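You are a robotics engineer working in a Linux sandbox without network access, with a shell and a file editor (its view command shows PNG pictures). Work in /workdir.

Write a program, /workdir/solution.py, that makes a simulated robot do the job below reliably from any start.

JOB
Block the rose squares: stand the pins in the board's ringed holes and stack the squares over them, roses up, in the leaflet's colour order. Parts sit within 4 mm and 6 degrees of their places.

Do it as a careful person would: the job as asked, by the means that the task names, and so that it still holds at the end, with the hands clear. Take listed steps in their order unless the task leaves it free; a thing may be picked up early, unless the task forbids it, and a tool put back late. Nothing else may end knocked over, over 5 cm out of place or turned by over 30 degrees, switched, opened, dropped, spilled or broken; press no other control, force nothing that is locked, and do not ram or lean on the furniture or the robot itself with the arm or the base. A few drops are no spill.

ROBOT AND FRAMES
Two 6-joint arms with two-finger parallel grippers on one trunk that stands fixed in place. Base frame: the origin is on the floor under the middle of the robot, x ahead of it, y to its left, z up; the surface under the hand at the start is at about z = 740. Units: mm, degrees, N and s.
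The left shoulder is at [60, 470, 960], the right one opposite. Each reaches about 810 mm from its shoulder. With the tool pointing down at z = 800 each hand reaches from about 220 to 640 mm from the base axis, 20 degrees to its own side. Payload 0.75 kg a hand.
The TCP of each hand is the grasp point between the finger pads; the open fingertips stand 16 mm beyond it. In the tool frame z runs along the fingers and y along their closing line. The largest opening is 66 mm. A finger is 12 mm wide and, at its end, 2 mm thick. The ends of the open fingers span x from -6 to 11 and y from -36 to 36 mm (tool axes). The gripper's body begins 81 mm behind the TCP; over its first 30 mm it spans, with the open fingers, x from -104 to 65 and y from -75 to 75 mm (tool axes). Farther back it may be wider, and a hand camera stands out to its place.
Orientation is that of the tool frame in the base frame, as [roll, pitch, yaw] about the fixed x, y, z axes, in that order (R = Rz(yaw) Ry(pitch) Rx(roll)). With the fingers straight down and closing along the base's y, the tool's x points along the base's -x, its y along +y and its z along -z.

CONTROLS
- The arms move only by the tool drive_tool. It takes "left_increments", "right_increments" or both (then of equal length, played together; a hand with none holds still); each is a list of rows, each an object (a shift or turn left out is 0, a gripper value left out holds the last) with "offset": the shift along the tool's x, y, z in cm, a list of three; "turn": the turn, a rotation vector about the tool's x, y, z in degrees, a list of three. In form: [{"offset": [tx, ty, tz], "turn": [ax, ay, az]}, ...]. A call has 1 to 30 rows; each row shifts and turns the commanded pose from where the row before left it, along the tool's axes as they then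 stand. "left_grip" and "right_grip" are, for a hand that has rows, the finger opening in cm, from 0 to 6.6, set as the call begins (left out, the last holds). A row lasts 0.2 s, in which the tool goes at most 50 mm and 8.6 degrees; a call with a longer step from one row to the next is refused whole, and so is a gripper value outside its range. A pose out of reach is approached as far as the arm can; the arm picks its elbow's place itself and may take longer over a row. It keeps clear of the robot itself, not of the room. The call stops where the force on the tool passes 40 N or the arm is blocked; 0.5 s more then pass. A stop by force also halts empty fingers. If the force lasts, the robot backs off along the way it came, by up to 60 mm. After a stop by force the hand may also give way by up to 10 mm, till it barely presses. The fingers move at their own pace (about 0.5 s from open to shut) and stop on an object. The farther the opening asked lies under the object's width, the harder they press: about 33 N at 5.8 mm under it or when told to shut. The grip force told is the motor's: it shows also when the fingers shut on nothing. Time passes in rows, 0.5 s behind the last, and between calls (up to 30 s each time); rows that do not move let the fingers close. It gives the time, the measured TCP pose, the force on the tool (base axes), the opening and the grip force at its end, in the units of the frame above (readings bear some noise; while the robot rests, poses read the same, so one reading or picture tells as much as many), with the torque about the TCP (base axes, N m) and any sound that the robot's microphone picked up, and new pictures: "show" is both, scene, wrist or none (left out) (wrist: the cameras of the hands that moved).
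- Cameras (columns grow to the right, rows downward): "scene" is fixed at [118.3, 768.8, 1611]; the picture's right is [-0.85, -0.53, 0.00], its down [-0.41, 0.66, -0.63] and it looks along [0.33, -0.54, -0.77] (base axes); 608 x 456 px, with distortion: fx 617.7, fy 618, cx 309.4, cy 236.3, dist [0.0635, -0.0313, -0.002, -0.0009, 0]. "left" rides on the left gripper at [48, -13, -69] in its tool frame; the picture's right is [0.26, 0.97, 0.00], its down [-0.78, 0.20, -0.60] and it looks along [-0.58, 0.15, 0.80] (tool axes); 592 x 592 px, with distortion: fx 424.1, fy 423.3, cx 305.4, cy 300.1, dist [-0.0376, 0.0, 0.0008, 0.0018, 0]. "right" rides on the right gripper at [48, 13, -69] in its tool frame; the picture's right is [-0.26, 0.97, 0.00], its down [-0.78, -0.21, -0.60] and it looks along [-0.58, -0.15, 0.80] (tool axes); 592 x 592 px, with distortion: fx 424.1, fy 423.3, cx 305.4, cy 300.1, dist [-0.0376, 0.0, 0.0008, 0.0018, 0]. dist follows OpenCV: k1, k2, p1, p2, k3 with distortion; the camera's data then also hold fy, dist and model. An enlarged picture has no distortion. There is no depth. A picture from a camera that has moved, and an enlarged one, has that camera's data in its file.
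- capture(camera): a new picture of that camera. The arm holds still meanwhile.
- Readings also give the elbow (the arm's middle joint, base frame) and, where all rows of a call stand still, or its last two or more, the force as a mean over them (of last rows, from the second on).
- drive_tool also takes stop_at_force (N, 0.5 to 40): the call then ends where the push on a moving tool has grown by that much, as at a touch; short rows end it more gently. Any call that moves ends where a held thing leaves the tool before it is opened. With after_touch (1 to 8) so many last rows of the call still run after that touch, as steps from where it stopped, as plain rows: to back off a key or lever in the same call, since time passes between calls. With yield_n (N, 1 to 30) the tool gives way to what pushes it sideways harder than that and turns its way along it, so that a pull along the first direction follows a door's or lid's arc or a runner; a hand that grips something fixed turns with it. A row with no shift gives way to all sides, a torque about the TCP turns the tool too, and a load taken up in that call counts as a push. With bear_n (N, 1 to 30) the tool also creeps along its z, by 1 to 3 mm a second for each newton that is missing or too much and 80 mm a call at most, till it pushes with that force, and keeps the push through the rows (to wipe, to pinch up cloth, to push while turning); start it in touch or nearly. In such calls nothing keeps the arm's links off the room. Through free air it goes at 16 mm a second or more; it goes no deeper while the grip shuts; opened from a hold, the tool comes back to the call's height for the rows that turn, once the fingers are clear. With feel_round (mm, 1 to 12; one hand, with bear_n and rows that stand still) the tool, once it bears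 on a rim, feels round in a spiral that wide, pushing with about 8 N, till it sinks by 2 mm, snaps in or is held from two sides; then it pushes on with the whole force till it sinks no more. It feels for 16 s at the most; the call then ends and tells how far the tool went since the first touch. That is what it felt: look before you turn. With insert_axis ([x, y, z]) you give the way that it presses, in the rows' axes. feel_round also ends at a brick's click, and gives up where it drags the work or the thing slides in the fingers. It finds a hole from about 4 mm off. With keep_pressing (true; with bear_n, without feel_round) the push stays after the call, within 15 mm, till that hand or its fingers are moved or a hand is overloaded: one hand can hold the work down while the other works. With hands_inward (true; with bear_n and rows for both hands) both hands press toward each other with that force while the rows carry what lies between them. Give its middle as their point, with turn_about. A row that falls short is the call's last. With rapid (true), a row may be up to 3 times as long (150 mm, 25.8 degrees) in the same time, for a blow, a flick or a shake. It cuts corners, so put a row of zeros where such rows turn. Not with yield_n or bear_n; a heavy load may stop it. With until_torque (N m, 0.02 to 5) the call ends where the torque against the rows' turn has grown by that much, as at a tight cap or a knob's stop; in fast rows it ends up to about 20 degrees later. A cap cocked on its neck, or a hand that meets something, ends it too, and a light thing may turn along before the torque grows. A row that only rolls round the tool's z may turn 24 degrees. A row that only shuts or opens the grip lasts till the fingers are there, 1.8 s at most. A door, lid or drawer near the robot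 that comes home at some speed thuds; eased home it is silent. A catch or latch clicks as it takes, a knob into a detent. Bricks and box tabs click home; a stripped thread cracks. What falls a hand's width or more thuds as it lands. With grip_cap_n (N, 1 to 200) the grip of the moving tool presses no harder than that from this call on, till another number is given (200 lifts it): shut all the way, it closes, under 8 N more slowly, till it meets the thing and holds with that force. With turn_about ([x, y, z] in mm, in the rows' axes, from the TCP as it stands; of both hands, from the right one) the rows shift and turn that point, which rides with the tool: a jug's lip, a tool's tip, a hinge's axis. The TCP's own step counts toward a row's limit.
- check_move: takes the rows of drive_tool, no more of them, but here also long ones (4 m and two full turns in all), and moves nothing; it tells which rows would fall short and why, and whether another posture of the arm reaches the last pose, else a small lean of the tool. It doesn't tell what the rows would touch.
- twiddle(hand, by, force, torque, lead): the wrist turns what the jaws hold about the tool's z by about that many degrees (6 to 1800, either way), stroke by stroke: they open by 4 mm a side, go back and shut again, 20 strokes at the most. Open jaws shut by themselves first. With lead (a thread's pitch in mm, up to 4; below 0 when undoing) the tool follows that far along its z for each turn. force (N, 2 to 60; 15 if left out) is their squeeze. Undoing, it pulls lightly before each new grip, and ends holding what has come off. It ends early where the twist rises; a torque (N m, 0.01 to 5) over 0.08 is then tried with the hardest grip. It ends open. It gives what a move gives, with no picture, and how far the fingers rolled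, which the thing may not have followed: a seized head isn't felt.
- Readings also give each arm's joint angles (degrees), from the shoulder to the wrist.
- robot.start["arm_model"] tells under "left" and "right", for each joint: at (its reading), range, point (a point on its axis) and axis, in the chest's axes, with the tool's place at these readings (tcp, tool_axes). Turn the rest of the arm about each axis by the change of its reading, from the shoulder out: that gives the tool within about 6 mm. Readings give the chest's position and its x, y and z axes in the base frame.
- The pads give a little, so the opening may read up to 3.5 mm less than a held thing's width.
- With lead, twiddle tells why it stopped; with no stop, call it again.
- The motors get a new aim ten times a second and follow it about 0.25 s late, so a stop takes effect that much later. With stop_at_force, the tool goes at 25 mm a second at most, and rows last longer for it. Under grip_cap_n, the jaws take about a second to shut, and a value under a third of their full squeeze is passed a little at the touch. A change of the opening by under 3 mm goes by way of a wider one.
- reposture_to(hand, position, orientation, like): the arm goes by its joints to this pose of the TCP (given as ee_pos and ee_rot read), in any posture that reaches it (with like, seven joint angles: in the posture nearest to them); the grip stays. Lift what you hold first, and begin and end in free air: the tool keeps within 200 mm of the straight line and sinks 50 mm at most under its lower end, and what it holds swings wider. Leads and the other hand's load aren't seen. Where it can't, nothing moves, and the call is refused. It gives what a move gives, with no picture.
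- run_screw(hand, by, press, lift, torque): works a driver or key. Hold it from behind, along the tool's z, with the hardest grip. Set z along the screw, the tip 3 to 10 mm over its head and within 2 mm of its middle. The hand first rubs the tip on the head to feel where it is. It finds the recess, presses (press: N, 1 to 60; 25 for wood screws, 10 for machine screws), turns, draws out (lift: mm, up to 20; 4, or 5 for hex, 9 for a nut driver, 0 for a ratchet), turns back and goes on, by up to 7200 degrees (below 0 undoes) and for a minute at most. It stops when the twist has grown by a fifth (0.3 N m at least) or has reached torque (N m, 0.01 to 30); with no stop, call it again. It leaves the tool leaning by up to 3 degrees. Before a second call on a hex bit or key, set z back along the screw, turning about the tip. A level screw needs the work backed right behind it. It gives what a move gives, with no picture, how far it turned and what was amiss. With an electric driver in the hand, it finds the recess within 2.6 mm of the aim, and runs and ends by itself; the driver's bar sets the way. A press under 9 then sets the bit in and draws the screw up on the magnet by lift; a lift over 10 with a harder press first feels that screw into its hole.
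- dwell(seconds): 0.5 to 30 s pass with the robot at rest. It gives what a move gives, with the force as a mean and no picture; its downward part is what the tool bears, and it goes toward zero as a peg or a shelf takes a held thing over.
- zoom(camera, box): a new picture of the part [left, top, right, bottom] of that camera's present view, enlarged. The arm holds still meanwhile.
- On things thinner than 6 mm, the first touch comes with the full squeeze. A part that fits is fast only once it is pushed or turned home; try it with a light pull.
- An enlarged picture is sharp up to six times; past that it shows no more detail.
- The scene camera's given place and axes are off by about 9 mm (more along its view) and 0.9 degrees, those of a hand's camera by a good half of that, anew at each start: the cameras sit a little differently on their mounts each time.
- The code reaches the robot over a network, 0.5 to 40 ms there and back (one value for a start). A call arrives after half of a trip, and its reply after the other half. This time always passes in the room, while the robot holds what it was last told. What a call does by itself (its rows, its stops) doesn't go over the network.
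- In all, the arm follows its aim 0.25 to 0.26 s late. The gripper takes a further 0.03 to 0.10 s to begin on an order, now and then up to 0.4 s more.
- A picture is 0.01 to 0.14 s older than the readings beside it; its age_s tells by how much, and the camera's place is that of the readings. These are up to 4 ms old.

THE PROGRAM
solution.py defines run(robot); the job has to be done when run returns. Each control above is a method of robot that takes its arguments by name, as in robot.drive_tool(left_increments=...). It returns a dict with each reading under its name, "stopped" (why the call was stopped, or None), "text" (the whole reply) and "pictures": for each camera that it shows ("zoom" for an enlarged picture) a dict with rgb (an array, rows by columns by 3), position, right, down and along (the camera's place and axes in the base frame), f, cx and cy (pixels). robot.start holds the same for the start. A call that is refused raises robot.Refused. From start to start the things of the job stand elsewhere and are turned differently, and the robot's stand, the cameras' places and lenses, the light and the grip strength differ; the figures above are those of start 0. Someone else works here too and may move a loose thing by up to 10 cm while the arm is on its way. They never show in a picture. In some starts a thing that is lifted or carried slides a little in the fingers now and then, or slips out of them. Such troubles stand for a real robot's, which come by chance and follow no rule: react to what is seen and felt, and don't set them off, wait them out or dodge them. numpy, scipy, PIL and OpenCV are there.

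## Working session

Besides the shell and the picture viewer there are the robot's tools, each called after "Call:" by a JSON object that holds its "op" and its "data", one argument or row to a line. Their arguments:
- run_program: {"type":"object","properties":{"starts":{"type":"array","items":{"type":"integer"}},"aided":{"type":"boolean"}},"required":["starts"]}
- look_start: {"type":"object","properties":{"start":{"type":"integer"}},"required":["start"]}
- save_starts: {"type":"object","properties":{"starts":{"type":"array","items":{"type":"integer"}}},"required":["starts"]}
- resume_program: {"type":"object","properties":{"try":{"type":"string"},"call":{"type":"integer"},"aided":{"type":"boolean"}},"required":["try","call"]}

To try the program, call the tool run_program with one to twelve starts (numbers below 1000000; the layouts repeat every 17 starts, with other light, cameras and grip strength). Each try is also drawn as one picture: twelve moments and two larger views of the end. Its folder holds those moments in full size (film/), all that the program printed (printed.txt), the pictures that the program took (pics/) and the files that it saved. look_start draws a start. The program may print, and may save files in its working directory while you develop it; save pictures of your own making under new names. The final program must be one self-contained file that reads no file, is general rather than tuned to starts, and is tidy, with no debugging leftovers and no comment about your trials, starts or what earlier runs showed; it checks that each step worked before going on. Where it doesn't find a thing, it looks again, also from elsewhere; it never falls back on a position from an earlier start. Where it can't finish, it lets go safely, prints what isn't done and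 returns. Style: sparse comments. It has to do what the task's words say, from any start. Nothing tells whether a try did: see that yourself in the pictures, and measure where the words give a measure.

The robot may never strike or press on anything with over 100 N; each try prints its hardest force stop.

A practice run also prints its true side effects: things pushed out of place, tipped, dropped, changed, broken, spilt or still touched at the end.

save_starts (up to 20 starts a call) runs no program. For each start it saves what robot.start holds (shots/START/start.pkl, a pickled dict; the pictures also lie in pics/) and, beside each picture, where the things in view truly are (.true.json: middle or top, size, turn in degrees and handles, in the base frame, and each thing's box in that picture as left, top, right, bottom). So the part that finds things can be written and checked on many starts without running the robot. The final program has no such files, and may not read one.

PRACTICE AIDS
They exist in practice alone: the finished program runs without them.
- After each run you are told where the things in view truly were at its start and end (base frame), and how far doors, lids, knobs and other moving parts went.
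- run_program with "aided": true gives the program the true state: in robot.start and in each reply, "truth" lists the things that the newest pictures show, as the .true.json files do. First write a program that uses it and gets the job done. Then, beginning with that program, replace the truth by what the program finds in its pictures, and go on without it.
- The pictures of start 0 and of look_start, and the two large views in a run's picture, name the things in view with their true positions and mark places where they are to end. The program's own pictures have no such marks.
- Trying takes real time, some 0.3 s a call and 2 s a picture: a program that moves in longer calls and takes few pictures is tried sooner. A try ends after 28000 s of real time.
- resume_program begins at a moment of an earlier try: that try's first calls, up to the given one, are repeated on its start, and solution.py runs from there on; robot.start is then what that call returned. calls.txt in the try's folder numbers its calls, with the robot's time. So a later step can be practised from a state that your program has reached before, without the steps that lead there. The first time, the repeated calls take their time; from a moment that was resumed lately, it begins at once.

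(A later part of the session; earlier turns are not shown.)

```bash
cd /workdir && cat src/a_geom.py src/b_cam.py src/c_things.py
```

```text
"""Stand the pins in the blocking board and stack the rose squares over them."""
import functools
import itertools

import cv2
import numpy as np
from scipy.optimize import least_squares
from scipy.spatial.transform import Rotation

UP = np.array([0.0, 0.0, 1.0])
TABLE = 740.0
DECK = 25.0
PIN_LENGTH, PIN_RADIUS, HOLE_DEPTH = 85.0, 2.5, 18.3
STANDING = PIN_LENGTH - HOLE_DEPTH
PIN_TOP = TABLE + DECK + STANDING


# ---------------------------------------------------------------- geometry

def norm(v, axis=None):
    return np.linalg.norm(v, axis=axis)


def turn(vector):
    return cv2.Rodrigues(np.radians(np.asarray(vector, float)))[0]


def turn_of(R):
    return Rotation.from_matrix(R[:3, :3]).as_rotvec(degrees=True)


def pose(R=np.eye(3), p=(0, 0, 0)):
    T = np.eye(4)
    T[:3, :3], T[:3, 3] = R, p
    return T


def flat_pose(x, y, z, yaw):
    return pose(turn([0, 0, yaw]), [x, y, z])


def nudge(six):
    return pose(turn(six[3:6]), six[:3])


def inverse(T):
    return pose(T[:3, :3].T, -T[:3, :3].T @ T[:3, 3])


def carry(T, points):
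    return np.asarray(points, float) @ T[:3, :3].T + T[:3, 3]


def shifted(T, by):
    return pose(T[:3, :3], T[:3, 3] + by)


def pivoted(T, point, vector):
    return pose(p=point) @ pose(turn(vector)) @ shifted(T, -point)


def circle(count):
    angles = np.arange(count) * 2 * np.pi / count
    return np.c_[np.cos(angles), np.sin(angles), 0 * angles]


def corners(x, y):
    return np.array([[-x, -y, 0], [-x, y, 0], [x, -y, 0], [x, y, 0]], float)


def bearing(v):
    return np.degrees(np.arctan2(v[1], v[0]))


def yaw_of(T):
    return bearing(T[:2, 0])


def lean_of(axis):
    return np.degrees(np.arccos(np.clip(axis[2] / norm(axis), -1, 1)))


def wrap(angle, period=360.0):
    return (angle + period / 2) % period - period / 2


def levelled(T):
    return flat_pose(*T[:3, 3], yaw_of(T))


def blend(A, B, share):
    R = turn(share * turn_of(B[:3, :3] @ A[:3, :3].T)) @ A[:3, :3]
    return pose(R, A[:3, 3] + share * (B[:3, 3] - A[:3, 3]))


def hand_axes(heading, tilt):
    """Fingers down, then swung by tilt towards the heading; the closing line stays level."""
    return turn([0, 0, heading]) @ turn([0, -tilt, 0]) @ np.diag([-1.0, 1.0, -1.0])


def heading_of(T):
    return bearing(T[:2, 1]) - 90


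def hand_at(point, heading, tilt, pad):
    R = hand_axes(heading, tilt)
    return pose(R, point - R @ pad)


def first(options):
    """The option whose first entry, its cost, is least."""
    return min(options, key=lambda option: option[0])


class Trouble(Exception):
    pass


# ---------------------------------------------------------------- pictures

def white_of(rgb):
    pixels = rgb.reshape(-1, 3)[::7].astype(float)
    top = pixels.max(1)
    pixels = pixels[(top > 80) & (top < 250) & (pixels.min(1) > 0.7 * top)]
    return np.median(pixels / pixels.mean(1, keepdims=True), 0) if len(pixels) > 200 else np.ones(3)


def sample(image, pixels):
    pixels = np.clip(pixels, -1e4, 1e4).astype(np.float32)
    return cv2.remap(image, pixels[..., 0], pixels[..., 1], cv2.INTER_LINEAR, borderValue=0)


def chroma(rgb):
    r, g, b = np.moveaxis(np.log(rgb + 12), -1, 0)
    return np.stack([r - g, b - (r + g) / 2], -1)


class View:
    """A picture with its lens and the best known pose of its camera."""

    def __init__(self, picture, white=1.0):
        self.rgb = np.ascontiguousarray(picture["rgb"] / white, np.float32)
        self.open = np.ones(self.rgb.shape[:2], np.float32)
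        u, _, vt = np.linalg.svd(np.array([picture["right"], picture["down"], picture["along"]], float).T)
        self.pose = pose(u @ vt, picture["position"])
        self.K = np.array([[picture["f"], 0, picture["cx"]],
                           [0, picture.get("fy", picture["f"]), picture["cy"]], [0, 0, 1.0]])
        self.dist = np.array(picture.get("dist", np.zeros(5)), float)

    @property
    def eye(self):
        return self.pose[:3, 3]

    def project(self, local):
        z = np.maximum(local[..., 2], 1e-3)
        x, y = local[..., 0] / z, local[..., 1] / z
        k1, k2, p1, p2, k3 = self.dist
        r = np.minimum(x * x + y * y, 1.5)
        gain = 1 + r * (k1 + r * (k2 + r * k3))
        u = x * gain + 2 * p1 * x * y + p2 * (r + 2 * x * x)
        v = y * gain + p1 * (r + 2 * y * y) + 2 * p2 * x * y
        return np.stack([self.K[0, 0] * u + self.K[0, 2], self.K[1, 1] * v + self.K[1, 2]], -1)

    def pixels(self, points):
        return self.project(carry(inverse(self.pose), points))

    def rays(self, pixels):
        flat = cv2.undistortPoints(np.asarray(pixels, float).reshape(-1, 1, 2), self.K, self.dist)
        return np.c_[flat.reshape(-1, 2), np.ones(len(flat))] @ self.pose[:3, :3].T

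    def pale(self):
        """1 where the picture is as light and colourless as the table."""
        top = self.rgb.max(2)
        return ((self.rgb.min(2) > 0.7 * top) & (top > 0.4 * np.percentile(top, 85))).astype(np.float32)

    def cover(self, points):
        """Mark what a convex body hides."""
        local = carry(inverse(self.pose), points)
        hull = cv2.convexHull(self.project(local[local[:, 2] > 5]).astype(np.int32))
        cv2.fillConvexPoly(self.open, hull, 0)
        cv2.polylines(self.open, [hull], True, 0, int(self.K[0, 0] / 60))

    def plan(self, frame, half, scale, image=None):
        """The picture laid flat on the xy plane of a frame, at scale pixels a millimetre."""
        xs, ys = (np.arange(-h * scale, h * scale + 1) / scale for h in half)
        T = inverse(self.pose) @ frame
        local = xs[None, :, None] * T[:3, 0] + ys[:, None, None] * T[:3, 1] + T[:3, 3]
        return sample(self.rgb if image is None else image, self.project(local))

    def locate(self, points, pixels, guess):
        """The pose of a thing whose points lie at these pixels."""
        T = inverse(self.pose) @ guess
        r, t = cv2.solvePnPRefineLM(np.ascontiguousarray(points), np.ascontiguousarray(pixels), self.K,
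                                    self.dist, cv2.Rodrigues(T[:3, :3])[0], T[:3, 3:].copy())
        return self.pose @ pose(cv2.Rodrigues(r)[0], t.ravel())


# ---------------------------------------------------------------- flat things

class Slab:
    """A rectangular thing of one colour. Its frame lies at the middle of its underside."""

    def __init__(self, name, half, thickness, hue, saturation, band=None, eyelets=(), dark=False):
        self.name, self.half, self.thickness = name, np.array(half, float), thickness
        self.hue, self.saturation, self.band, self.dark = hue, saturation, band, dark
        self.period = 90 if half[0] == half[1] else 180
        points, normals = [], []
        for k, sign in itertools.product((0, 1), (-1, 1)):
            out, along = sign * np.eye(3)[k], np.eye(3)[1 - k]
            for s in np.linspace(-1, 1, 30) * (half[1 - k] - 7):
                points.append(out * half[k] + s * along)
                normals.append(out)
        for eyelet, out in itertools.product(eyelets, circle(12)):
            points.append(eyelet - EYELET * out)
            normals.append(out)
        self.points, self.normals = np.array(points), np.array(normals)
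        self.pose, self.upset = None, False

    def likeness(self, view):
        """1 where the picture has this thing's colour, -1 where it has not."""
        hue, saturation, _ = cv2.split(cv2.cvtColor(cv2.GaussianBlur(view.rgb, (0, 0), 0.8) + 6, cv2.COLOR_RGB2HSV))
        (hue_from, hue_to), (low, high) = self.hue, self.saturation
        inside = np.minimum(((hue_to - hue_from) / 2 - abs(wrap(hue - (hue_from + hue_to) / 2))) / 2,
                            np.minimum(saturation - low, high - saturation) / 0.04)
        return np.clip(inside, -1, 1).astype(np.float32)

    def spot(self, view, around, half, height=0):
        """Search a region at a height over the table: the best match (0 to 1) and its pose."""
        scale, half = 0.4, np.ceil(np.array(half) / 5) * 5
        frame = pose(p=[*around[:2], TABLE + height + 0.7 * self.thickness])
        plan = view.plan(frame, half, scale, self.likeness(view) * view.open)
        reach = int((norm(self.half) + 30) * scale)
        pale = 0.5 + cv2.blur(view.plan(frame, half, scale, (view.pale() - 0.5) * view.open), (2 * reach, 2 * reach))
        y, x = np.mgrid[-reach:reach + 1, -reach:reach + 1] / scale
        best = (-1, None)
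        for yaw in np.arange(0, self.period, 5 if self.band is None else 7.5):
            local = np.stack([x, y], -1) @ turn([0, 0, yaw])[:2, :2]
            beyond = (abs(local) - self.half).max(-1)
            own = (beyond < 0) & (beyond > -(self.band or 25))
            other = (beyond > 2 + self.thickness / 4) & (beyond < 10 + self.thickness / 2)
            if self.band:
                other |= (beyond < -self.band - 3) & (beyond > -self.band - 10)
            match = cv2.filter2D(plan, -1, own / own.sum() - other / other.sum(), borderType=cv2.BORDER_CONSTANT)
            _, score, _, at = cv2.minMaxLoc(match * np.minimum(pale + 0.3, 1))
            if score / 2 > best[0]:
                best = (score / 2, flat_pose(*(frame[:2, 3] + np.array(at) / scale - half), TABLE + height, yaw))
        return best

    def match(self, view, T):
        """From 0 to 1: how much more of this thing's colour shows just inside its outline than outside."""
        rim, normals = self.points[:120] + self.thickness * UP, self.normals[:120]
        far = np.einsum("ij,ij->i", carry(inverse(T), view.eye) - rim, normals) < 0
        pixels = view.pixels(carry(T, np.array([rim - 5 * normals, rim + 5 * normals - np.outer(~far, self.thickness * UP)])))
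        seen = sample(view.open, pixels).min(0) > 0.99
        inner, outer = sample(self.likeness(view), pixels)[:, seen]
        return (inner - outer).sum() / 2 / max(seen.sum(), 10)

    def gaps(self, half, centres, yaw):
        """The gaps between this thing and a rectangle laid at each of some places."""
        own, other = self.pose[:2, :2], turn([0, 0, yaw])[:2, :2]
        axes = np.c_[own, other]
        return (abs((centres - self.pose[:2, 3]) @ axes) - self.half @ abs(own.T @ axes) - half @ abs(other.T @ axes)).max(1)

    def edges(self, view, T, reach, colour):
        """Where the outline truly lies, within reach of where a pose puts it."""
        eye = carry(inverse(T), view.eye)
        near = np.einsum("ij,ij->i", eye - self.points, self.normals) > 0
        points = self.points + np.where(near, 0, self.thickness)[:, None] * UP
        step = max(0.2, reach / 15)
        offsets, width = np.arange(-23, 24) * step, 8
        pixels = view.pixels(carry(T, points[:, None] + offsets[:, None] * self.normals[:, None]))
        seen = sample(view.open, pixels) > 0.99
        gap = norm(chroma(sample(view.rgb, pixels)) - colour, -1)
        sums = np.pad(np.cumsum(np.minimum(gap, 0.45), 1), ((0, 0), (1, 0)))
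        inner, outer = (sums[:, width:-width] - sums[:, :-2 * width]), (sums[:, 2 * width:] - sums[:, width:-width])
        rows, at = np.arange(len(points)), (outer - inner).argmax(1)
        window = at[:, None] + np.arange(2 * width)
        profile = gap[rows[:, None], window]
        low, high = np.median(profile[:, :5], 1), np.median(profile[:, -4:], 1)
        # A dark block's shaded side is not reliably told from its shadow, so only its far edges count.
        seen[near] &= not self.dark
        good = seen[rows[:, None], window].all(1) & (high - low > 0.15) & (low < 0.36) & (at > 0) & (at < 31)
        share = np.clip((high[:, None] - profile) / np.maximum(high - low, 0.01)[:, None], 0, 1)
        found = offsets[at] + (share.sum(1) - 0.5) * step
        places = carry(T, points + found[:, None] * self.normals)
        return points[good], self.normals[good], places[good], seen[:, 15:32].all(1).sum()

    def refine(self, view, guess, spread, reaches):
        """Fit the outline, keeping to about spread (mm and degrees) of the guess: the share that fits, and the pose."""
        likeness, x, T = self.likeness(view) * view.open, np.zeros(6), guess
        pixel = norm(T[:3, 3] - view.eye) / view.K[0, 0]
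        for reach in np.maximum(reaches, 3.2 * pixel):
            inside = view.pixels(carry(T, self.points - 6 * self.normals + self.thickness * UP))[None]
            own = sample(likeness, inside) > 0
            if own.sum() < 12:
                return 0, None
            colour = np.median(chroma(sample(view.rgb, inside))[own], 0)
            points, normals, places, seen = self.edges(view, T, reach, colour)
            if len(points) < 20:
                return 0, None
            planes = np.cross(places - view.eye, np.cross(UP, normals) @ T[:3, :3].T)
            planes /= norm(planes, 1)[:, None]

            def misfit(x):
                return np.einsum("ij,ij->i", carry(guess @ nudge(x), points) - view.eye, planes)

            for _ in range(5):
                error = misfit(x)
                J = np.array([misfit(x + 0.01 * e) - error for e in np.eye(6)]).T / 0.01
                weights = 0.5 / (1 + (error / (0.25 * reach)) ** 2) ** 2
                A = J.T @ (J * weights[:, None]) + np.diag(np.power(spread, -2.0))
                x -= np.linalg.solve(A, J.T @ (weights * error) + x / np.square(spread))
            T = guess @ nudge(x)
        fitting = abs(misfit(x)) < 0.7 + 1.5 * pixel
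        sure = np.sqrt(np.diag(np.linalg.inv(A)))[[0, 1, 5]].max() < 1.5 + 2.2 * pixel
        return sure * fitting.sum() / max(seen, 50), T

    def fit(self, view, guesses, spread, reaches=(6, 3, 2), least=0.4):
        """The best pose that the outline gives from some guesses, or None."""
        best = (least, None)
        for guess in guesses:
            best = max(best, self.refine(view, guess, spread, reaches), key=lambda option: option[0])
            if best[0] > 0.75:
                break
        return best[1]

    def face(self, view, T):
        return 1


class Square(Slab):
    """Its pose is that of its cloth, with z towards the side that shows; it is upset if that is the back."""

    def __init__(self, colour, size, hue, saturation):
        half, band = {"large": (50.0, 12.5), "small": (40.0, 15.0)}[size]
        self.size, self.eyelets = size, corners(half - 10, half - 10)
        super().__init__(colour + " square", (half, half), 3.0, hue, saturation, band, self.eyelets)

    def face(self, view, T):
        """1 if a rose shows at this pose, -1 if just its back does, and 0 if neither."""
        frame, radius = T @ pose(p=7 * UP), np.hypot(*np.mgrid[-28:29, -28:29])
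        colours, seen = chroma(view.plan(frame, (28, 28), 1)), view.plan(frame, (28, 28), 1, view.open) > 0.99
        rose = np.median(colours[radius < 5], 0)
        if seen[radius < 20].mean() < 0.9 or rose[0] < 0.15 or norm(rose) < 0.4:
            return 0
        along, across = colours @ rose / (rose @ rose), colours @ [-rose[1], rose[0]] / (rose @ rose)
        return 1 if ((along > 0.65) & (abs(across) < 0.35) & (radius < 28)).sum() > 900 else -1

    def glimpses(self, view):
        """Poses, however tilted, that explain the largest patches of this colour."""
        mask = cv2.morphologyEx(np.uint8(self.likeness(view) * view.open > 0), cv2.MORPH_CLOSE, np.ones((7, 7)))
        hulls = [cv2.convexHull(patch) for patch in cv2.findContours(mask, cv2.RETR_EXTERNAL, cv2.CHAIN_APPROX_SIMPLE)[0]]
        for hull in sorted(hulls, key=cv2.contourArea, reverse=True)[:4]:
            if len(hull) > 4 and cv2.contourArea(hull) > 800:
                quad = cv2.approxPolyN(hull, 4).reshape(-1, 2).astype(float)
                found = cv2.solvePnPGeneric(corners(*self.half)[[0, 1, 3, 2]], quad, view.K, view.dist, flags=cv2.SOLVEPNP_IPPE)
                for r, t in zip(*found[1:3]):
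                    T = view.pose @ pose(cv2.Rodrigues(r)[0], t.ravel())
                    if TABLE - 25 < T[2, 3] < PIN_TOP + 50:
                        yield T if carry(inverse(T), view.eye)[2] > 0 else T @ pose(turn([180, 0, 0]))

    def height(self):
        """Of its lowest point, over the table."""
        rose = 16 * circle(12) + (self.thickness - ROSE_TOP if self.upset else ROSE_TOP) * UP
        return carry(self.pose, np.vstack([corners(*self.half), rose]))[:, 2].min() - TABLE

    def lies_well(self):
        return not self.upset and is_flat(self.pose)


def is_flat(T):
    return lean_of(T[:3, 2]) < 5 and T[2, 3] < TABLE + 6


def leaflet_order():
    return [Square("teal", "large", (165, 200), (0.25, 2)), Square("blue", "small", (205, 240), (0.3, 2)),
            Square("yellow", "large", (37, 58), (0.45, 2)), Square("orange", "small", (10, 30), (0.55, 2)),
            Square("purple", "large", (258, 298), (0.25, 2)), Square("green", "small", (90, 135), (0.25, 2)),
            Square("pink", "large", (325, 358), (0.22, 0.62))]


def make_board():
    return Slab("board", (130, 80), DECK, (28, 44), (0.35, 0.75))


def make_holder():
    return Slab("pin block", (80, 33), DECK, (2, 29), (0.2, 0.66), dark=True)


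EYELET, ROSE_TOP = 4.6, 15.0
SLOTS = np.array([[x, y, DECK] for x in (-60, -20, 20, 60) for y in (-18, 18)])
```

```bash
cd /workdir && cat src/d_board.py src/d_pinview.py src/e_hand.py src/f_arm.py
```

```text
# ---------------------------------------------------------------- the board's holes

HOLES = np.array([[x, y, DECK] for x in range(-110, 111, 20) for y in range(-60, 61, 20)])
RINGS = {"large": corners(40, 40) + [-70, 0, DECK], "small": corners(30, 30) + [60, -10, DECK]}
RINGED = np.vstack(list(RINGS.values()))
CHAMFER = 0.7


def is_ringed(hole):
    return norm(RINGED - hole, 1).min() < 1


def hole_pixels(view, board, window):
    scale, deck = 3, board @ pose(p=DECK * UP)
    plan, seen = view.plan(deck, (130, 80), scale), view.plan(deck, (130, 80), scale, view.open)
    grey = np.log(plan[..., 0] + plan[..., 1] + 8)
    radius = np.hypot(*np.mgrid[-15:16, -15:16]) / scale
    core, rim = (radius < 2.6).astype(np.float32), ((radius > 3.2) & (radius < 4.4)).astype(np.float32)
    darkness = cv2.filter2D(grey, -1, rim / rim.sum() - core / core.sum())
    spokes, radii = circle(16)[:, :2], np.arange(1.2, 4.6, 0.1)
    w, points, places = int(window * scale), [], []
    for hole in HOLES:
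        j, i = ((hole[:2] + [130, 80]) * scale).astype(int)
        patch = darkness[i - w:i + w + 1, j - w:j + w + 1]
        di, dj = np.unravel_index(patch.argmax(), patch.shape)
        if patch[di, dj] < 0.17 or min(di, dj) == 0 or max(di, dj) == 2 * w or seen[i, j] < 1:
            continue
        middle = np.array([j + dj - w, i + di - w])
        profile = sample(grey, middle + scale * spokes[:, None] * radii[None, :, None])
        around = profile[:, -6:].mean(1)
        red, green, blue = plan[middle[1] - 14:middle[1] + 15, middle[0] - 14:middle[0] + 15].mean((0, 1))
        if np.ptp(around) > 0.45 or blue > 0.75 * red or not 0.6 * red < green < 0.95 * red:
            continue
        rise = np.maximum(np.diff(np.exp(profile - around[:, None]), axis=1), 0) ** 3
        edge = rise @ (radii[:-1] + 0.05) / (rise.sum(1) + 1e-12)
        points.append(hole - CHAMFER * UP)
        places.append([*(middle / scale - [130, 80] + spokes.T @ edge / 8), 0])
    return np.array(points), view.pixels(carry(deck, np.reshape(places, (-1, 3))))


def track_board(view, board, windows=(6, 2.5, 1.5)):
    """Fit the grid of holes from a guess good to a few millimetres: (pose, points, pixels) or None."""
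    for window in windows:
        points, pixels = hole_pixels(view, board, window)
        for _ in range(3):
            if len(points) < 10 or np.linalg.svd(points - points.mean(0))[1][1] < 30:
                return None
            board = view.locate(points, pixels, board)
            error = norm(view.pixels(carry(board, points)) - pixels, 1)
            good = error < max(2.5 * np.median(error), 0.5)
            points, pixels = points[good], pixels[good]
    millimetres = np.median(error) * norm(board[:3, 3] - view.eye) / view.K[0, 0]
    return (board, points, pixels) if millimetres < 0.45 and lean_of(board[:3, 2]) < 10 else None


def trim_board(view, board):
    """Correct a nearly right pose of the board by the holes in view, however few: the pose, or None."""
    x = np.zeros(4)

    def misses(x):
        return view.pixels(carry(board @ flat_pose(*x), points)) - pixels

    for window in (6, 2):
        points, pixels = hole_pixels(view, board @ flat_pose(*x), window)
        if len(points) < 3:
            return None
        x = least_squares(lambda x: np.r_[misses(x).ravel(), x / [12, 12, 3, 1.5]], x,
                          loss="soft_l1", f_scale=0.5, max_nfev=20).x
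    return board @ flat_pose(*x) if (norm(misses(x), 1) < 1.5).sum() >= max(3, 0.6 * len(points)) else None


def rings_seen(view, board, holes=RINGED):
    """How many of the red and blue rings show where they belong."""
    ring, wood = (view.pixels(carry(board, holes[:, None] + radius * circle(16))) for radius in (6.3, 10))
    redder, bluer = np.moveaxis(chroma(sample(view.rgb, ring)) - chroma(sample(view.rgb, wood)), -1, 0)
    seen = sample(view.open, wood) > 0.99
    shows = seen & np.where(holes[:, :1] < 0, redder > 0.25, bluer > 0.5)
    return (shows.sum(1) >= np.maximum(0.4 * seen.sum(1), 2)).sum()


def find_bare_board(view, slab, guess):
    """From a rough pose: the outline, then the holes, then by the rings which way round it lies."""
    outline = slab.fit(view, [guess], (20, 20, 15, 4, 4, 10), (15, 10, 6, 4))
    for flip in (0, 180) if outline is not None else ():
        found = track_board(view, outline @ flat_pose(0, 0, 0, flip))
        if found and rings_seen(view, found[0]) >= 3:
            return found
    return None


# ---------------------------------------------------------------- pins in pictures

@functools.lru_cache(8)
def grain(view):
    """The way the edges run, in doubled angles. Steel mirrors its surroundings, so faint edges count too."""
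    smooth = cv2.GaussianBlur(np.log(view.rgb + 25), (0, 0), 1.0)
    slope = cv2.Sobel(smooth, -1, 1, 0) / 8 + 1j * cv2.Sobel(smooth, -1, 0, 1) / 8
    field = view.open * (slope ** 2).sum(2) / ((abs(slope) ** 2).sum(2) + 0.02 ** 2)
    return np.dstack([field.real, field.imag]).astype(np.float32)


def pin_scores(view, end, base, ends, bare):
    """How well a pin's pointed end and its shaft show, for each place of the end; with their shares in view."""
    axis = (end - base) / norm(end - base)
    ring = circle(36)[:, :2] @ np.linalg.svd(axis[None])[2][1:]
    rings = np.vstack([end + 1.2 * ring, end - 4.5 * axis + PIN_RADIUS * ring, base + PIN_RADIUS * ring])
    hull = cv2.convexHull(view.pixels(rings).astype(np.float32))[:, 0] @ [1, 1j]
    hull = np.r_[hull, hull[0]]
    lengths = np.r_[0, np.cumsum(abs(np.diff(hull)))]
    outline = np.interp(np.linspace(0, lengths[-1], 300), lengths, hull)
    tangents = np.gradient(outline) / abs(np.gradient(outline))
    near, far = view.pixels(np.array([end, base])) @ [1, 1j]
    outward, scale = (near - far) / abs(near - far), view.K[0, 0] / norm(end - view.eye)
    beyond = near + scale * outward * (np.arange(3, 8)[:, None] + [-2.5j, 2.5j]).ravel()
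    points, normals = np.r_[outline, beyond], -np.r_[tangents, np.full(len(beyond), outward)] ** 2
    back, index = ((near - points) / (near - far)).real, np.arange(len(points))
    cap = (back < 2.5 * scale / abs(near - far)) & (index < len(outline))
    shaft = ~cap & (back < bare) & (index < len(outline)) & (index % 3 == 0)
    weights = np.c_[cap / cap.sum() - 0.04 * (index >= len(outline)), shaft / max(shaft.sum(), 1)]
    weights *= sample(view.open, np.dstack([points.real, points.imag])).T
    used = weights.any(1)
    if not used.any():
        return np.zeros((len(ends), 2)), np.zeros(2)
    places = points[used] + np.outer(view.pixels(ends) @ [1, 1j] - near, 1 - back[used])
    found = sample(grain(view), np.dstack([places.real, places.imag]))
    return (found[..., 0] * normals[used].real + found[..., 1] * normals[used].imag) @ weights[used], \
        np.maximum(weights, 0).sum(0)


def find_pin(views, end, base, reach, bare=1.0):
    """Search for a pin's free end at its height, across and along the line of sight: its place, or None."""
    across, along = (np.arange(-r, r + 0.01, 0.2) for r in reach)
    axes = turn([0, 0, bearing(views[0].pose[:3, 2] + views[0].pose[:3, 1])]).T
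    ends, best = end + np.stack(np.meshgrid(along, across, [0]), -1).reshape(-1, 3) @ axes, (0.72, None)
    for play in (0, -1.2, 1.2):
        parts = [pin_scores(view, end, base + play * axes[1], ends, bare) for view in views]
        scores, shares = (sum(part) for part in zip(*parts))
        i = scores.sum(1).argmax()
        cap, shaft = scores[i] / np.maximum(shares, 0.4)
        if min(cap, shaft) > 0.25 and cap + shaft > best[0]:
            best = (cap + shaft, ends[i])
    return best[1]


# ---------------------------------------------------------------- the hand's shape

# Sections of a finger: z, its span in x, and its span in y beyond half the opening.
FINGER = np.array([[-76, -21, 19, 0, 27], [-60, -21, 19, 7, 27], [-50, -30, 26, 7, 26], [-38, -26, 18, 5.7, 24],
                   [0, -9, 11, 1.7, 9], [16, -3.5, 8.6, 0, 2]])
BODY = np.array([[[-22, -75, -95], [19, 75, -73]], [[-36, -75, -115], [30, 75, -90]],
                 [[43, -23, -94], [64, -7, -72]], [[19, -23, -92], [43, -7, -82]],
                 [[-110, -25, -138], [-36, 25, -92]]], float)


def shell(low, high, spacing):
    """Points on the faces of a box; a flat box gives its outline."""
    low, high = np.asarray(low, float), np.asarray(high, float)
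    axes = [np.linspace(a, b, int(np.ceil((b - a) / spacing)) + 1) for a, b in zip(low, high)]
    points = np.stack(np.meshgrid(*axes), -1).reshape(-1, 3)
    return points[(((points == low) | (points == high)) & (high > low)).any(1)]


def finger_shell():
    rings = []
    for z in np.arange(16, -77, -4):
        x0, x1, y0, y1 = (np.interp(z, FINGER[:, 0], column) for column in FINGER.T[1:])
        rings.append(shell([x0, y0, z], [x1, y1, z], 5))
    return np.vstack(rings)


FINGER_SHELL = finger_shell()
BODY_SHELL = np.vstack([shell(*box, 7) for box in BODY])


def hand_shell(side, opening):
    finger = FINGER_SHELL + [0, opening / 2, 0]
    return np.vstack([finger, finger * [1, -1, 1], BODY_SHELL * [1, 1 if side == "left" else -1, 1]])


def clearance(points, pins, slabs):
    """The least gap from points to upright pins, given by their tops, and to things lying on the table."""
    points, gap = points[points[:, 2] < PIN_TOP + 20], 20.0
    if not len(points):
        return gap
    for top in pins:
        away = points - top
        away[:, 2] = np.maximum(away[:, 2], 0)
        gap = min(gap, np.sqrt(np.einsum("ij,ij->i", away, away).min()) - PIN_RADIUS)
    for slab in slabs:
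        local = carry(inverse(slab.pose), points)
        gap = min(gap, np.maximum((abs(local[:, :2]) - slab.half).max(1), local[:, 2] - slab.thickness).min())
    return gap


def headroom(points, pins, margin):
    """How far points may sink before they come within a margin of upright pins."""
    room = np.inf
    for top in pins:
        near = np.square(points[:, :2] - top[:2]).sum(1) < (PIN_RADIUS + margin) ** 2
        room = min(room, points[near, 2].min(initial=np.inf) - top[2] - margin)
    return room


def fingertips(views):
    """Pixels of the open fingers' inner corners, from pictures with differing backgrounds."""
    value = cv2.GaussianBlur(np.median([view.rgb.max(2) for view in views], 0), (0, 0), 0.8)
    dark = value < 0.45 * np.median(value[:150]) + 0.55 * np.percentile(value, 12)
    _, labels, stats, middles = cv2.connectedComponentsWithStats(dark.astype(np.uint8))
    pixels = []
    for side in (-1, 1):
        label = 1 + np.argmax(stats[1:, 4] * (side * (middles[1:, 0] - value.shape[1] / 2) > 0))
        y, x = np.nonzero(labels == label)
        outermost = np.argsort(side * x + y)[:3]
        pixels.append([x[outermost].mean() - 0.7 * side, y[outermost].mean() - 0.7])
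    return np.array(pixels)


# ---------------------------------------------------------------- the arms

LINKS = np.array([[0, 0, 0], [60, 0, 300], [0, 0, 200], [0, 0, 99.7], [0, 0, 104.7], [0, 0, 95.0]])
SIX = [0, 1, 3, 4, 5, 6]
TCP = np.zeros(3)
OPEN = 66.0
CRUISE = PIN_TOP + 65
TIP_CORNERS = np.array([[8.6, -OPEN / 2, 16], [8.6, OPEN / 2, 16]])
# Degrees by which a joint's command leads it: per millimetre of the hand's lever, and against its friction.
SAG = np.array([0, 0.00273, 0.00135, 0.0025, 0.0025, 0])
DRAG, DRAG_BY_LEVER = np.array([0.14, 0.485, 0.32, 0.1, 0.15, 0.12]), np.array([0, 0.0014, 0, 0, 0, 0])


class Arm:
    """One arm. Poses are true ones: the readings corrected by the calibrated joint offsets."""

    def __init__(self, robot, side):
        self.robot, self.side, self.lens = robot, side, View(robot.start["pictures"][side])
        self.white = white_of(self.lens.rgb)
        model = robot.start["arm_model"][side]
        self.shoulder = np.add(robot.start["chest position"], model["point"][1])
        spin = [0, 0, np.sign(model["axis"][0][2])]
        self.axes = np.array([spin, [0, 1, 0], [0, 1, 0], spin, [0, 1, 0], spin])
        self.limits = np.array(model["range"])[SIX] + [[6, -6], [6, -1.5], [6, -6], [6, -6], [6, -6], [6, -6]]
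        self.offsets, self.shift, self.trim = np.zeros(6), np.zeros(3), np.zeros((2, 6))
        self.take(robot.start)
        self.mount = self.told_mount = inverse(self.tool) @ self.lens.pose
        self.command, self.unreached, self.shut = None, [], False

    def chain(self, q):
        R, p, axes, points = np.eye(3), self.shoulder, [], []
        for axis, link, angle in zip(self.axes, LINKS, q):
            axes.append(R @ axis)
            points.append(p)
            R = R @ turn(axis * angle)
            p = p + R @ link
        return pose(R, p), np.array(axes), np.array(points)

    def forward(self, q):
        return self.chain(q)[0]

    def wrist(self, T):
        return T[:3, 3] - LINKS[4:, 2].sum() * T[:3, 2] - self.shoulder

    def posture(self, T):
        """Joint angles for a pose, with the elbow up and the forearm rolled least; None if out of reach."""
        upper, fore = norm(LINKS[1]), LINKS[2, 2] + LINKS[3, 2]
        wrist = self.wrist(T)
        span, sign = norm(wrist), self.axes[0, 2]
        if not 170 < span < upper + fore - 7:
            return None
        crook = np.degrees(np.arctan2(LINKS[1, 0], LINKS[1, 2]))
        rise = np.degrees(np.arccos((upper ** 2 + span ** 2 - fore ** 2) / (2 * upper * span)))
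        bend = 180 - np.degrees(np.arccos((upper ** 2 + fore ** 2 - span ** 2) / (2 * upper * fore)))
        slope = lean_of(wrist) - rise
        frame = turn([0, 0, bearing(wrist)]) @ turn([0, slope + bend, 0])
        z = frame.T @ T[:3, 2]
        roll = wrap(bearing(z), 180) if norm(z[:2]) > 1e-6 else 0.0
        frame = frame @ turn([0, 0, roll])
        z = frame.T @ T[:3, 2]
        pitch = bearing([z[2], z[0]])
        twist = bearing((frame @ turn([0, pitch, 0])).T @ T[:3, 0])
        q = np.array([sign * bearing(wrist), slope - crook, bend + crook, sign * roll, pitch, sign * twist])
        return q if np.all((q - self.offsets > self.limits[:, 0]) & (q - self.offsets < self.limits[:, 1])) else None

    def strain(self, T):
        """How awkward a pose is: near full stretch, with the forearm rolled far, or with the wrist straight."""
        q = self.posture(T)
        if q is None:
            return np.inf
        roll, pitch = abs(q[3]), q[4] - self.offsets[4]
        if pitch < 10 and roll > 3:
            return np.inf
        stretch = max(0, (norm(self.wrist(T)) - 570) / 6, q[1] - self.offsets[1] - self.limits[1, 1] + 4)
        return stretch + roll / 15 + max(0, 15 - pitch) / 5 + abs(q[5]) / 60 + 20 * self.missed(T)

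    def missed(self, T):
        return sum(norm(T[:3, 3] - U[:3, 3]) < 30 and norm(turn_of(inverse(U) @ T)) < 12 for U in self.unreached)

    def radial(self, point):
        return bearing(point - self.shoulder)

    def solve(self, T, q, about=TCP, loose=False):
        """Joint angles near q that bring a point of the tool, and its axes, to those of T.

        If loose, the turn about the vertical gives way where it would cost a roll of the forearm.
        """
        q, goal, roll = np.array(q, float), carry(T, about), q[3]
        weights = np.array([3, 3, 0.2 if loose else 3])
        for _ in range(30):
            F, axes, points = self.chain(q)
            point = carry(F, about)
            J = np.vstack([np.radians(np.cross(axes, point - points).T), (weights * axes).T, 0.15 * np.eye(6)[3]])
            error = np.r_[goal - point, weights * turn_of(T[:3, :3] @ F[:3, :3].T), 0.15 * (roll - q[3])]
            step = np.linalg.solve(J.T @ J + 0.02 * np.eye(6), J.T @ error)
            q += step / max(1, abs(step).max() / 12)
            if abs(step).max() < 0.003:
                break
        return q

    def take(self, reply):
        R = Rotation.from_euler("xyz", reply[self.side + "_ee_rot"], degrees=True).as_matrix()
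        angles = np.array(reply[self.side + "_joint angles"])[SIX]
        self.q_read = self.solve(pose(R, reply[self.side + "_ee_pos"] + self.shift), angles)
        self.width, self.stopped, self.at_rest = reply[self.side + "_gripper_width"], reply["stopped"], False

    @property
    def q(self):
        return self.q_read + self.offsets

    @property
    def tool(self):
        return self.forward(self.q)

    @property
    def loaded(self):
        return self.shut and self.width > 0.6

    def look(self):
        """A picture taken at rest."""
        if not self.at_rest:
            self.take(self.robot.dwell(seconds=0.5))
            self.at_rest = True
        view = View(self.robot.capture(camera=self.side)["pictures"][self.side], self.white)
        view.pose, view.q_read = self.tool @ self.mount, self.q_read
        for side in (-1, 1):
            view.cover(carry(self.tool, (FINGER_SHELL + [0, self.width / 2, 0]) * [1, side, 1])[FINGER_SHELL[:, 2] > -62])
        return view

    def aim(self, q, way=0):
        """The command that holds a posture, or brings the joints to it moving the given way."""
        T, axes, points = self.chain(q)
        lever = -np.einsum("ij,ij->i", np.cross(carry(T, [0, 0, -110]) - points, UP), axes)
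        return q - self.offsets - SAG * lever + self.trim[0] + way * (DRAG + DRAG_BY_LEVER * abs(lever) + self.trim[1])

    def swing(self, q):
        """Go by the joints, through free air. This also makes the commanded pose known."""
        aim = self.aim(q, np.sign(q - self.q) * (abs(q - self.q) > 0.3))
        T = shifted(self.forward(aim), -self.shift)
        angles = Rotation.from_matrix(T[:3, :3]).as_euler("xyz", degrees=True)
        try:
            self.take(self.robot.reposture_to(hand=self.side, position=T[:3, 3].tolist(), orientation=angles.tolist(),
                                              like=np.insert(aim, 2, 0).tolist()))
        except self.robot.Refused:
            self.unreached.append(self.forward(q))
            raise Trouble(f"the {self.side} arm found no way") from None
        self.command = self.aim(self.q) if self.stopped else aim

    def drive(self, aims, grip=None, **options):
        """Play a list of commanded joint angles; tells whether they ran to the end."""
        rows, T = [], self.forward(self.command)
        for aim in aims:
            begin, end = T, self.forward(aim)
            step = inverse(begin) @ end
            parts = int(max(norm(step[:3, 3]) / 48, norm(turn_of(step)) / 8.2)) + 1
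            for i in range(parts):
                step = inverse(T) @ blend(begin, end, (i + 1) / parts)
                rows.append({"offset": (step[:3, 3] / 10).tolist(), "turn": turn_of(step).tolist()})
                T = T @ step
        if grip is not None:
            options[self.side + "_grip"], self.shut = grip / 10, grip == 0
        for first in range(0, len(rows), 30):
            self.take(self.robot.drive_tool(**{self.side + "_increments": rows[first:first + 30]}, **options))
            if self.stopped:
                self.command = self.aim(self.q)
                return False
        self.command = aims[-1]
        return True

    def move(self, T, step=25.0, about=TCP, loose=False, free=True, **options):
        """Go in a straight line, leading each joint by its friction; in free air, learn the leads."""
        q = last = first = self.q
        begin, end = self.tool, self.forward(self.solve(T, q, about, loose))
        count = int(max(norm(end[:3, 3] - begin[:3, 3]) / step, norm(turn_of(inverse(begin) @ end)) / 6)) + 1
        aims, way = [], np.zeros(6)
        for i in range(count):
            q = self.solve(blend(begin, end, (i + 1) / count), q, about)
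            moving = abs(q - last) > 0.03
            way, last = np.where(moving, np.sign(q - last), way), np.where(moving, q, last)
            aims += [self.aim(first, way)] * (i == 0) + [self.aim(q, way)]
        done = self.drive(aims + [aims[-1], self.aim(q)], **options)
        if done and free:
            error = np.clip(self.q - q, -0.5, 0.5) * (abs(self.q - first) > 0.1) * abs(way)
            self.trim = np.clip(self.trim - 0.1 * np.array([error, error * way]), [[-1.5], [-0.3]], [[1.5], [1]])
        return done

    def settle(self, T, within, about=TCP, **how):
        """Move to a pose and correct the miss."""
        for _ in range(6):
            self.move(T, about=about, **how)
            error = carry(self.tool, about) - carry(T, about)
            twist = 0 if how.get("loose") else norm(turn_of(inverse(T) @ self.tool))
            miss = max(norm(error[:2]), abs(error[2]) / 1.5, twist)
            if miss < within:
                return
        if miss > within + 4:
            self.unreached.append(T)
            raise Trouble(f"the {self.side} hand did not get to its place")

    def rise(self, by, **how):
        return self.move(shifted(self.tool, by * UP), loose=True, **how)

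    def withdraw(self):
        if self.tool[2, 3] < CRUISE - 25:
            self.rise(CRUISE - self.tool[2, 3])

    def travel(self, q):
        """Go to a posture over the tops of the pins."""
        self.withdraw()
        self.swing(q)

    def grip(self, opening, **options):
        self.drive([self.aim(self.q)] * 4, grip=opening, **options)

    def vantage(self, target, distance, tilt=0, swerve=0, lowest=PIN_TOP + 45):
        """A posture from which the camera sees a point, a little above the fingers in its picture."""
        sight = self.mount @ [0, -0.26 * distance, 0.966 * distance, 1]
        for lean in range(int(tilt), 65, 3):
            R = hand_axes(self.radial(target) + swerve, lean)
            T = pose(R, target - R @ sight[:3])
            T[2, 3] = max(T[2, 3], lowest)
            row = self.lens.project(carry(inverse(T @ self.mount), target))[1]
            if self.posture(T) is not None and norm(self.wrist(T)) < 585 and row > 100 and not self.missed(T):
                return self.posture(T)
        return None

    def align(self, seen, known):
        """Move this arm's frame so that a thing seen at one pose lies at the other."""
        angle = wrap(yaw_of(known) - yaw_of(seen))
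        shift = known[:3, 3] - self.shoulder - turn([0, 0, angle]) @ (seen[:3, 3] - self.shoulder)
        self.offsets[0] += angle * self.axes[0, 2]
        self.shoulder, self.shift = self.shoulder + shift, self.shift + shift

    def forget(self):
        self.offsets, self.mount = np.zeros(6), self.told_mount

    def calibrate(self, sightings, board, tips=None):
        """Fit the joint offsets, the camera's mount and the board's pose to its holes and to the fingertips."""
        spread = np.r_[0.3, 1, 1, 3, 3, 3, 6, 6, 6, 0.6, 0.6, 0.6, 50, 50, 2, 10]
        board = flat_pose(*board[:2, 3], TABLE, yaw_of(board))

        def unpack(x):
            return x[:6], self.told_mount @ nudge(x[6:12]), shifted(board, x[12:15]) @ flat_pose(0, 0, 0, x[15])

        def misses(T, points, pixels):
            local, lens = carry(T, points), self.lens
            return ((lens.project(local) - pixels) * local[:, 2:] / lens.K[0, 0]).ravel()

        def misfit(x):
            offsets, mount, place = unpack(x)
            parts = [0.3 * x / spread]
            for view, points, pixels in sightings:
                T = inverse(self.forward(view.q_read + offsets) @ mount) @ place
                parts.append(misses(T, points, pixels) * 3 / len(points) ** 0.5)
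            if tips is not None:
                parts.append(1.5 * misses(inverse(mount), TIP_CORNERS, tips))
            return np.concatenate(parts)

        fit = least_squares(misfit, np.zeros(16), x_scale=spread, max_nfev=30)
        self.offsets, self.mount, board = unpack(fit.x)
        return board, norm(fit.fun[16:]) / 3 / len(sightings) ** 0.5
```

```bash
cd /workdir && cat src/g_job.py src/h_pins.py
```

```text
# ---------------------------------------------------------------- the workplace

ON_TABLE, ANYHOW = (10, 10, 2, 0.5, 0.5, 10), (10, 10, 15, 12, 12, 10)
STANDS = {"left": [(330, 0, 0), (260, 0, -40), (260, 0, 40), (220, 30, 0), (200, 5, 0), (220, 20, 35), (220, 20, -35)],
          "right": [(380, 0, 0), (330, 0, -30), (330, 0, 30), (300, 35, 0), (420, 20, 0)]}
LOOKOUTS = np.array([[400, 220], [620, 150], [400, 480], [620, 480], [400, -10], [400, -220], [620, -170]], float)


class Bench:
    """The arms and what is known of the things on the table, in the left arm's frame."""

    def __init__(self, robot):
        self.left, self.right = Arm(robot, "left"), Arm(robot, "right")
        scene = robot.start["pictures"]["scene"]
        self.scene = View(scene, white_of(scene["rgb"]))
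        self.board, self.holder, self.squares = make_board(), make_holder(), leaflet_order()
        self.stocked, self.standing = [(self.holder, slot) for slot in SLOTS], []

    def pin_tops(self):
        return [carry(thing.pose, hole + STANDING * UP)
                for thing, hole in self.stocked + [(self.board, hole) for hole in self.standing]]

    def park(self, arm):
        point = arm.shoulder + [260, 0, 70]
        q = arm.posture(hand_at(point, arm.radial(point), 0, TCP))
        if abs(q - arm.q).max() > 6 or arm.command is None:
            arm.travel(q)

    def make_way(self, arm):
        self.park(self.right if arm is self.left else self.left)

    def view_from(self, arm, q):
        self.make_way(arm)
        arm.travel(q)
        if arm.width < OPEN - 5:
            arm.grip(OPEN)
        return arm.look()

    def views_of(self, point, stands, arm=None):
        """Pictures of a point from some distances and sides, by this arm if it gets there."""
        arms = sorted((each for each in (self.left, self.right) if not each.loaded),
                      key=lambda each: (each is not arm, norm(point - each.shoulder) - 120 * (each is self.left)))
        for distance, swerve in stands:
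            for each in arms:
                q = each.vantage(point, distance, swerve=swerve)
                if q is not None:
                    view = self.view_from(each, q)
                    view.field = point, (0.8 * distance, 0.8 * distance)
                    yield view
                    break

    def sweep(self, near, stands=((430, 0), (340, 25), (340, -25))):
        """Pictures of the whole table, beginning near a point."""
        for stand, (x, y) in itertools.product(stands, sorted(LOOKOUTS, key=lambda at: norm(at - near[:2]))):
            yield from self.views_of(np.array([x, y, TABLE]), [stand], self.left if y > 0 else self.right)

    def calibrate(self, arm, board):
        sightings, views = [], []
        for distance, tilt, swerve in STANDS[arm.side]:
            q = arm.vantage(carry(board, DECK * UP), distance, tilt, swerve)
            if q is None:
                continue
            views.append(self.view_from(arm, q))
            found = self.bare_board(views[-1], board)
            if found:
                sightings.append((views[-1], *found[1:]))
                board, _ = arm.calibrate(sightings, found[0])
        if len(sightings) >= 3:
            board, error = arm.calibrate(sightings, board, fingertips(views))
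            if error < 1.5:
                return board
        arm.forget()
        raise Trouble("the board did not show clearly")

    def bare_board(self, view, guess):
        found = track_board(view, guess)
        if found and rings_seen(view, found[0]) >= 3:
            return found
        return find_bare_board(view, self.board, guess) or find_bare_board(
            view, self.board, self.board.spot(view, guess[:3, 3], (260, 260))[1])

    def prepare(self):
        """Calibrate both arms on the board and find everything else."""
        self.park(self.right)
        self.park(self.left)
        self.scene.field = (500, 100), (300, 500)
        for view in itertools.chain([self.scene] * (self.board.pose is None), self.sweep(LOOKOUTS[1])):
            score, self.board.pose = self.board.spot(view, *view.field)
            if score > 0.45:
                break
        board = self.board.pose = self.calibrate(self.left, self.board.pose)
        seen = self.calibrate(self.right, board)
        self.find_board()
        if norm((self.board.pose - board)[:2, 3]) > 6:
            raise Trouble("the board was moved")
        self.right.align(seen, board)
        missing = [self.holder] + self.squares
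        for view in self.sweep(LOOKOUTS[5]):
            missing = [thing for thing in missing if not self.notice(view, thing)]
            if not missing:
                break
        else:
            raise Trouble(f"the {missing[0].name} was not found")
        prints = [carry(thing.pose, corners(*thing.half)) for thing in [self.board, self.holder] + self.squares]
        self.ground = cv2.convexHull(np.vstack(prints)[:, :2].astype(np.float32))

    def notice(self, view, thing, astray=False):
        """Note a thing's pose if a picture shows it flat on the table or, if astray, lying anyhow."""
        T = None
        if astray:
            T = thing.fit(view, itertools.chain([thing.pose], thing.glimpses(view)), ANYHOW, (10, 6, 3, 2), 0.55)
        if T is None or is_flat(T) or T[2, 3] < TABLE - 12:
            score, guess = thing.spot(view, *view.field)
            T = thing.fit(view, [guess], ON_TABLE, (8, 4, 2), 0.55) if score > 0.2 else None
            T = None if T is None else levelled(T)
        face = 0 if T is None else thing.face(view, T)
        if not face:
            return False
        turned = 0 if thing.pose is None else yaw_of(thing.pose) - yaw_of(T)
        thing.pose, thing.upset = T @ flat_pose(0, 0, 0, thing.period * round(turned / thing.period)), face < 0
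        if astray and not thing.lies_well() and thing.height() < 8:
            ray = T[:3, 3] - view.eye
            thing.pose = shifted(thing.pose, -thing.height() * ray / ray[2])
        return True

    def find(self, thing, arm=None):
        """Look closely where a thing was; failing that, search the table. Gives the picture that shows it."""
        astray, size = thing in self.squares, 330 if thing is self.board else 210
        clues = (view for view in self.sweep(thing.pose[:3, 3]) if self.notice(view, thing, astray))
        for _ in itertools.chain([None], clues):
            for stand in (size, 0), (size + 70, 30), (size + 70, -30), (size, 0):
                point = carry(thing.pose, thing.thickness * UP)
                for view in self.views_of(point, [stand], arm):
                    if self.notice(view, thing, astray) and norm((thing.pose[:3, 3] - point)[:2]) < 60:
                        return view
        raise Trouble(f"the {thing.name} was not found")

    def gap(self, points, others=()):
        """The room between points and the pins, the blocks, other things and the leaflet that leans behind the board."""
        back = carry(self.board.pose, corners(*self.board.half))[:, 0].max() + 15
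        return min(clearance(points, self.pin_tops(), [self.board, self.holder, *others]),
                   (back + 0.3 * (points[:, 2] - TABLE) - points[:, 0]).min() if others else np.inf)

    def find_board(self):
        self.follow_board(self.find(self.board))

    def follow_board(self, view):
        found = trim_board(view, self.board.pose)
        if found is not None:
            self.board.pose = found
        return found is not None


# ---------------------------------------------------------------- the pins

PIN_PAD = np.array([2.5, 0, 8.0])
PIN_OPENING = 20.0
SWERVES = (0, -10, 10, -20, 20, -30, 30, -45, 45)
TRIES = np.array([[0, 0, 0], [0, 0, 0], [1, 0, 0], [-1, 0, 0], [0, 1, 0], [0, -1, 0]])


class PinSetter:
    """Stands the pins with the left hand. The held pin runs from pad to tip, both in the tool's frame."""

    def __init__(self, bench):
        self.bench, self.arm, self.shell = bench, bench.left, hand_shell("left", PIN_OPENING)
        self.pad = self.tip = self.source = self.heading = None
        self.lost, self.mishaps = 0, 0

    @property
    def tilt(self):
        return bearing((self.tip - self.pad)[[2, 0]])

    def hold(self, pad, tilt, length):
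        self.pad, self.tip = pad, pad + length * turn([0, tilt, 0])[:, 2]

    def best_hand(self, point, tilt, pins):
        """The easiest pose of the hand at a point among upright pins: its cost, and the pose."""
        best = (np.inf, None)
        for swerve in SWERVES:
            T = hand_at(point, self.arm.radial(point) + swerve, tilt, PIN_PAD)
            strain = max(self.arm.strain(T), self.arm.strain(shifted(T, 85 * UP)))
            if strain < best[0]:
                gap = clearance(carry(T, self.shell), pins, [self.bench.board, self.bench.holder])
                best = first([best, (strain + max(0, 9 - gap, 17 - 3 * gap), T)])
        return best

    def hand_over(self, hole, tilt, length):
        point = carry(self.bench.board.pose, hole) + (length - HOLE_DEPTH) * UP
        return self.best_hand(point, tilt, self.bench.pin_tops())

    def plan(self, hole):
        """Choose a pin, the hand's tilt, how far above the pin's foot to hold it, and the hand's pose."""
        tops, options = self.bench.pin_tops(), [(np.inf,)]
        nearest = sorted(range(len(self.bench.stocked)), key=lambda i: norm(tops[i] - self.arm.shoulder))[:3]
        for tilt in range(20, 62, 4):
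            length = min(73, 41 / np.sin(np.radians(tilt)))
            cost = self.hand_over(hole, tilt, length)[0] + tilt / 12
            for rank, i in enumerate(nearest if cost < first(options)[0] else []):
                more, T = self.best_hand(tops[i] - (PIN_LENGTH - length) * UP, tilt, tops[:i] + tops[i + 1:])
                options.append((cost + more + rank, i, tilt, length, T))
        if first(options)[0] == np.inf:
            raise Trouble("a pin or its hole is out of reach")
        return first(options)[1:]

    def pick(self, hole):
        arm, bench = self.arm, self.bench
        bench.find(bench.holder, arm)
        i, tilt, length, T = self.plan(hole)
        self.source = block, slot = bench.stocked[i]
        foot = carry(block.pose, slot - HOLE_DEPTH * UP)
        top, above = foot + PIN_LENGTH * UP, (PIN_LENGTH - length) * UP
        arm.move(shifted(T, above + 45 * UP), step=40)
        arm.settle(shifted(T, above + 22 * UP), 2.0, grip=PIN_OPENING)
        found = find_pin([arm.look()], top, foot + HOLE_DEPTH * UP, (9, 9))
        if found is None:
            arm.unreached.append(T)
            raise Trouble("a pin was not seen in its block")
        # A pin drawn askew jams and lifts the block: take it as it leans, and stand it upright first.
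        lean = np.degrees(np.cross(UP, found - top) @ T[:3, 1] / PIN_LENGTH)
        leaning = pivoted(T, foot, lean * T[:3, 1])
        arm.move(shifted(T, found - top + above + 6 * UP), step=12)
        arm.settle(leaning, 1.5, PIN_PAD, step=8)
        arm.grip(0)
        if arm.width < 2:
            raise Trouble("the fingers missed a pin")
        length = carry(arm.tool, PIN_PAD)[2] - foot[2]
        upright = arm.tool @ inverse(leaning) @ T
        arm.move(upright, step=3, free=False)
        arm.move(shifted(upright, 28 * UP), step=5, free=False)
        view = arm.look()
        stayed, lifted = (block.match(view, shifted(block.pose, z * UP)) for z in (0, 24))
        if lifted > max(stayed, 0.3):
            arm.move(upright, step=5, free=False)
            raise Trouble("a pin jammed in its block")
        bench.stocked.pop(i)
        self.hold(PIN_PAD, tilt, length)
        arm.rise(75)

    def check_hold(self):
        if self.arm.width < 2:
            raise Trouble("a pin slipped out of the fingers")

    def over(self, hole, height, aside=0):
        """The hand's pose with the held pin upright and its tip at a height over a hole."""
        return hand_at(carry(self.bench.board.pose, hole + aside) + height * UP, self.heading, self.tilt, self.tip)

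    def measure(self, hole):
        """Find the hole and the pin's tip, the tip against two backgrounds."""
        arm, bench, views, tilt = self.arm, self.bench, [], self.tilt
        for height in (48, 32):
            arm.settle(self.over(hole, height), 2.5, self.tip, loose=True)
            self.check_hold()
            views.append(arm.look())
            bench.follow_board(views[-1])
        views[0].pose, length = views[1].pose, norm(self.tip - self.pad)
        for swung in (0, -16, 16, -32, 32):
            tip = self.pad + length * turn([0, tilt + swung, 0])[:, 2]
            found = find_pin(views, carry(arm.tool, tip), carry(arm.tool, self.pad), (3, 12))
            if found is not None:
                self.tip = carry(inverse(arm.tool), found)
                break
        if found is None or abs(self.tilt - tilt) > 12:
            raise Trouble("a pin has turned in the fingers")

    def insert(self, hole):
        arm, bench = self.arm, self.bench
        self.check_hold()
        _, hand = self.hand_over(hole, self.tilt, norm(self.tip - self.pad))
        if hand is None:
            raise Trouble("a hole is out of reach")
        self.heading = heading_of(hand)
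        arm.move(self.over(hole, STANDING + 15), step=35, about=self.tip, loose=True)
        for aside in 1.3 * TRIES:
            self.measure(hole)
            arm.settle(self.over(hole, 5), 1.5, self.tip, loose=True)
            view = arm.look()
            bench.follow_board(view)
            if is_ringed(hole) and not rings_seen(view, bench.board.pose, hole[None]):
                raise Trouble("the ringed hole is not where it was")
            arm.settle(self.over(hole, 4, aside), 1.0, self.tip, loose=True)
            self.check_hold()
            for goal in (7, 13, 19):
                arm.move(self.over(hole, -goal, aside * (goal < 10)), 3, self.tip, loose=True, free=False)
                depth = (carry(bench.board.pose, hole) - carry(arm.tool, self.tip))[2]
                if depth < goal - 4.5:
                    break
            if depth > 11:
                arm.grip(PIN_OPENING)
                arm.move(self.over(hole, 16), 12, self.tip, loose=True)
                self.tip = None
                if not self.stands(bench.board, hole, arm.look()):
                    self.lost += 1
                    raise Trouble("a pin does not stand in its hole")
                return
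            # The tip has met the board, which tells how far the pin stands out.
            self.hold(self.pad, self.tilt, norm(self.tip - self.pad) - depth)
            arm.move(self.over(hole, 12), 6, self.tip, loose=True)
        raise Trouble("a pin did not go into its hole")

    def stands(self, block, hole, view=None):
        """Whether a pin stands in a hole, by this picture or else by two from other sides."""
        mouth = carry(block.pose, hole)
        others = self.bench.views_of(mouth + 25 * UP, [(190, 25), (190, -25)], self.arm)
        return any(find_pin([view], mouth + STANDING * UP, mouth, (6, 6)) is not None
                   for view in itertools.chain([view] if view else [], others))

    def stand(self, hole):
        if self.lost:
            raise Lost()
        if self.tip is None:
            self.pick(hole)
        self.insert(hole)
        self.bench.standing.append(hole)

    def recover(self):
        arm = self.arm
        if self.tip is not None and arm.width < 2:
            self.tip, self.lost = None, self.lost + 1
        if self.tip is None:
            arm.grip(max(PIN_OPENING, arm.width))
        arm.withdraw()
```

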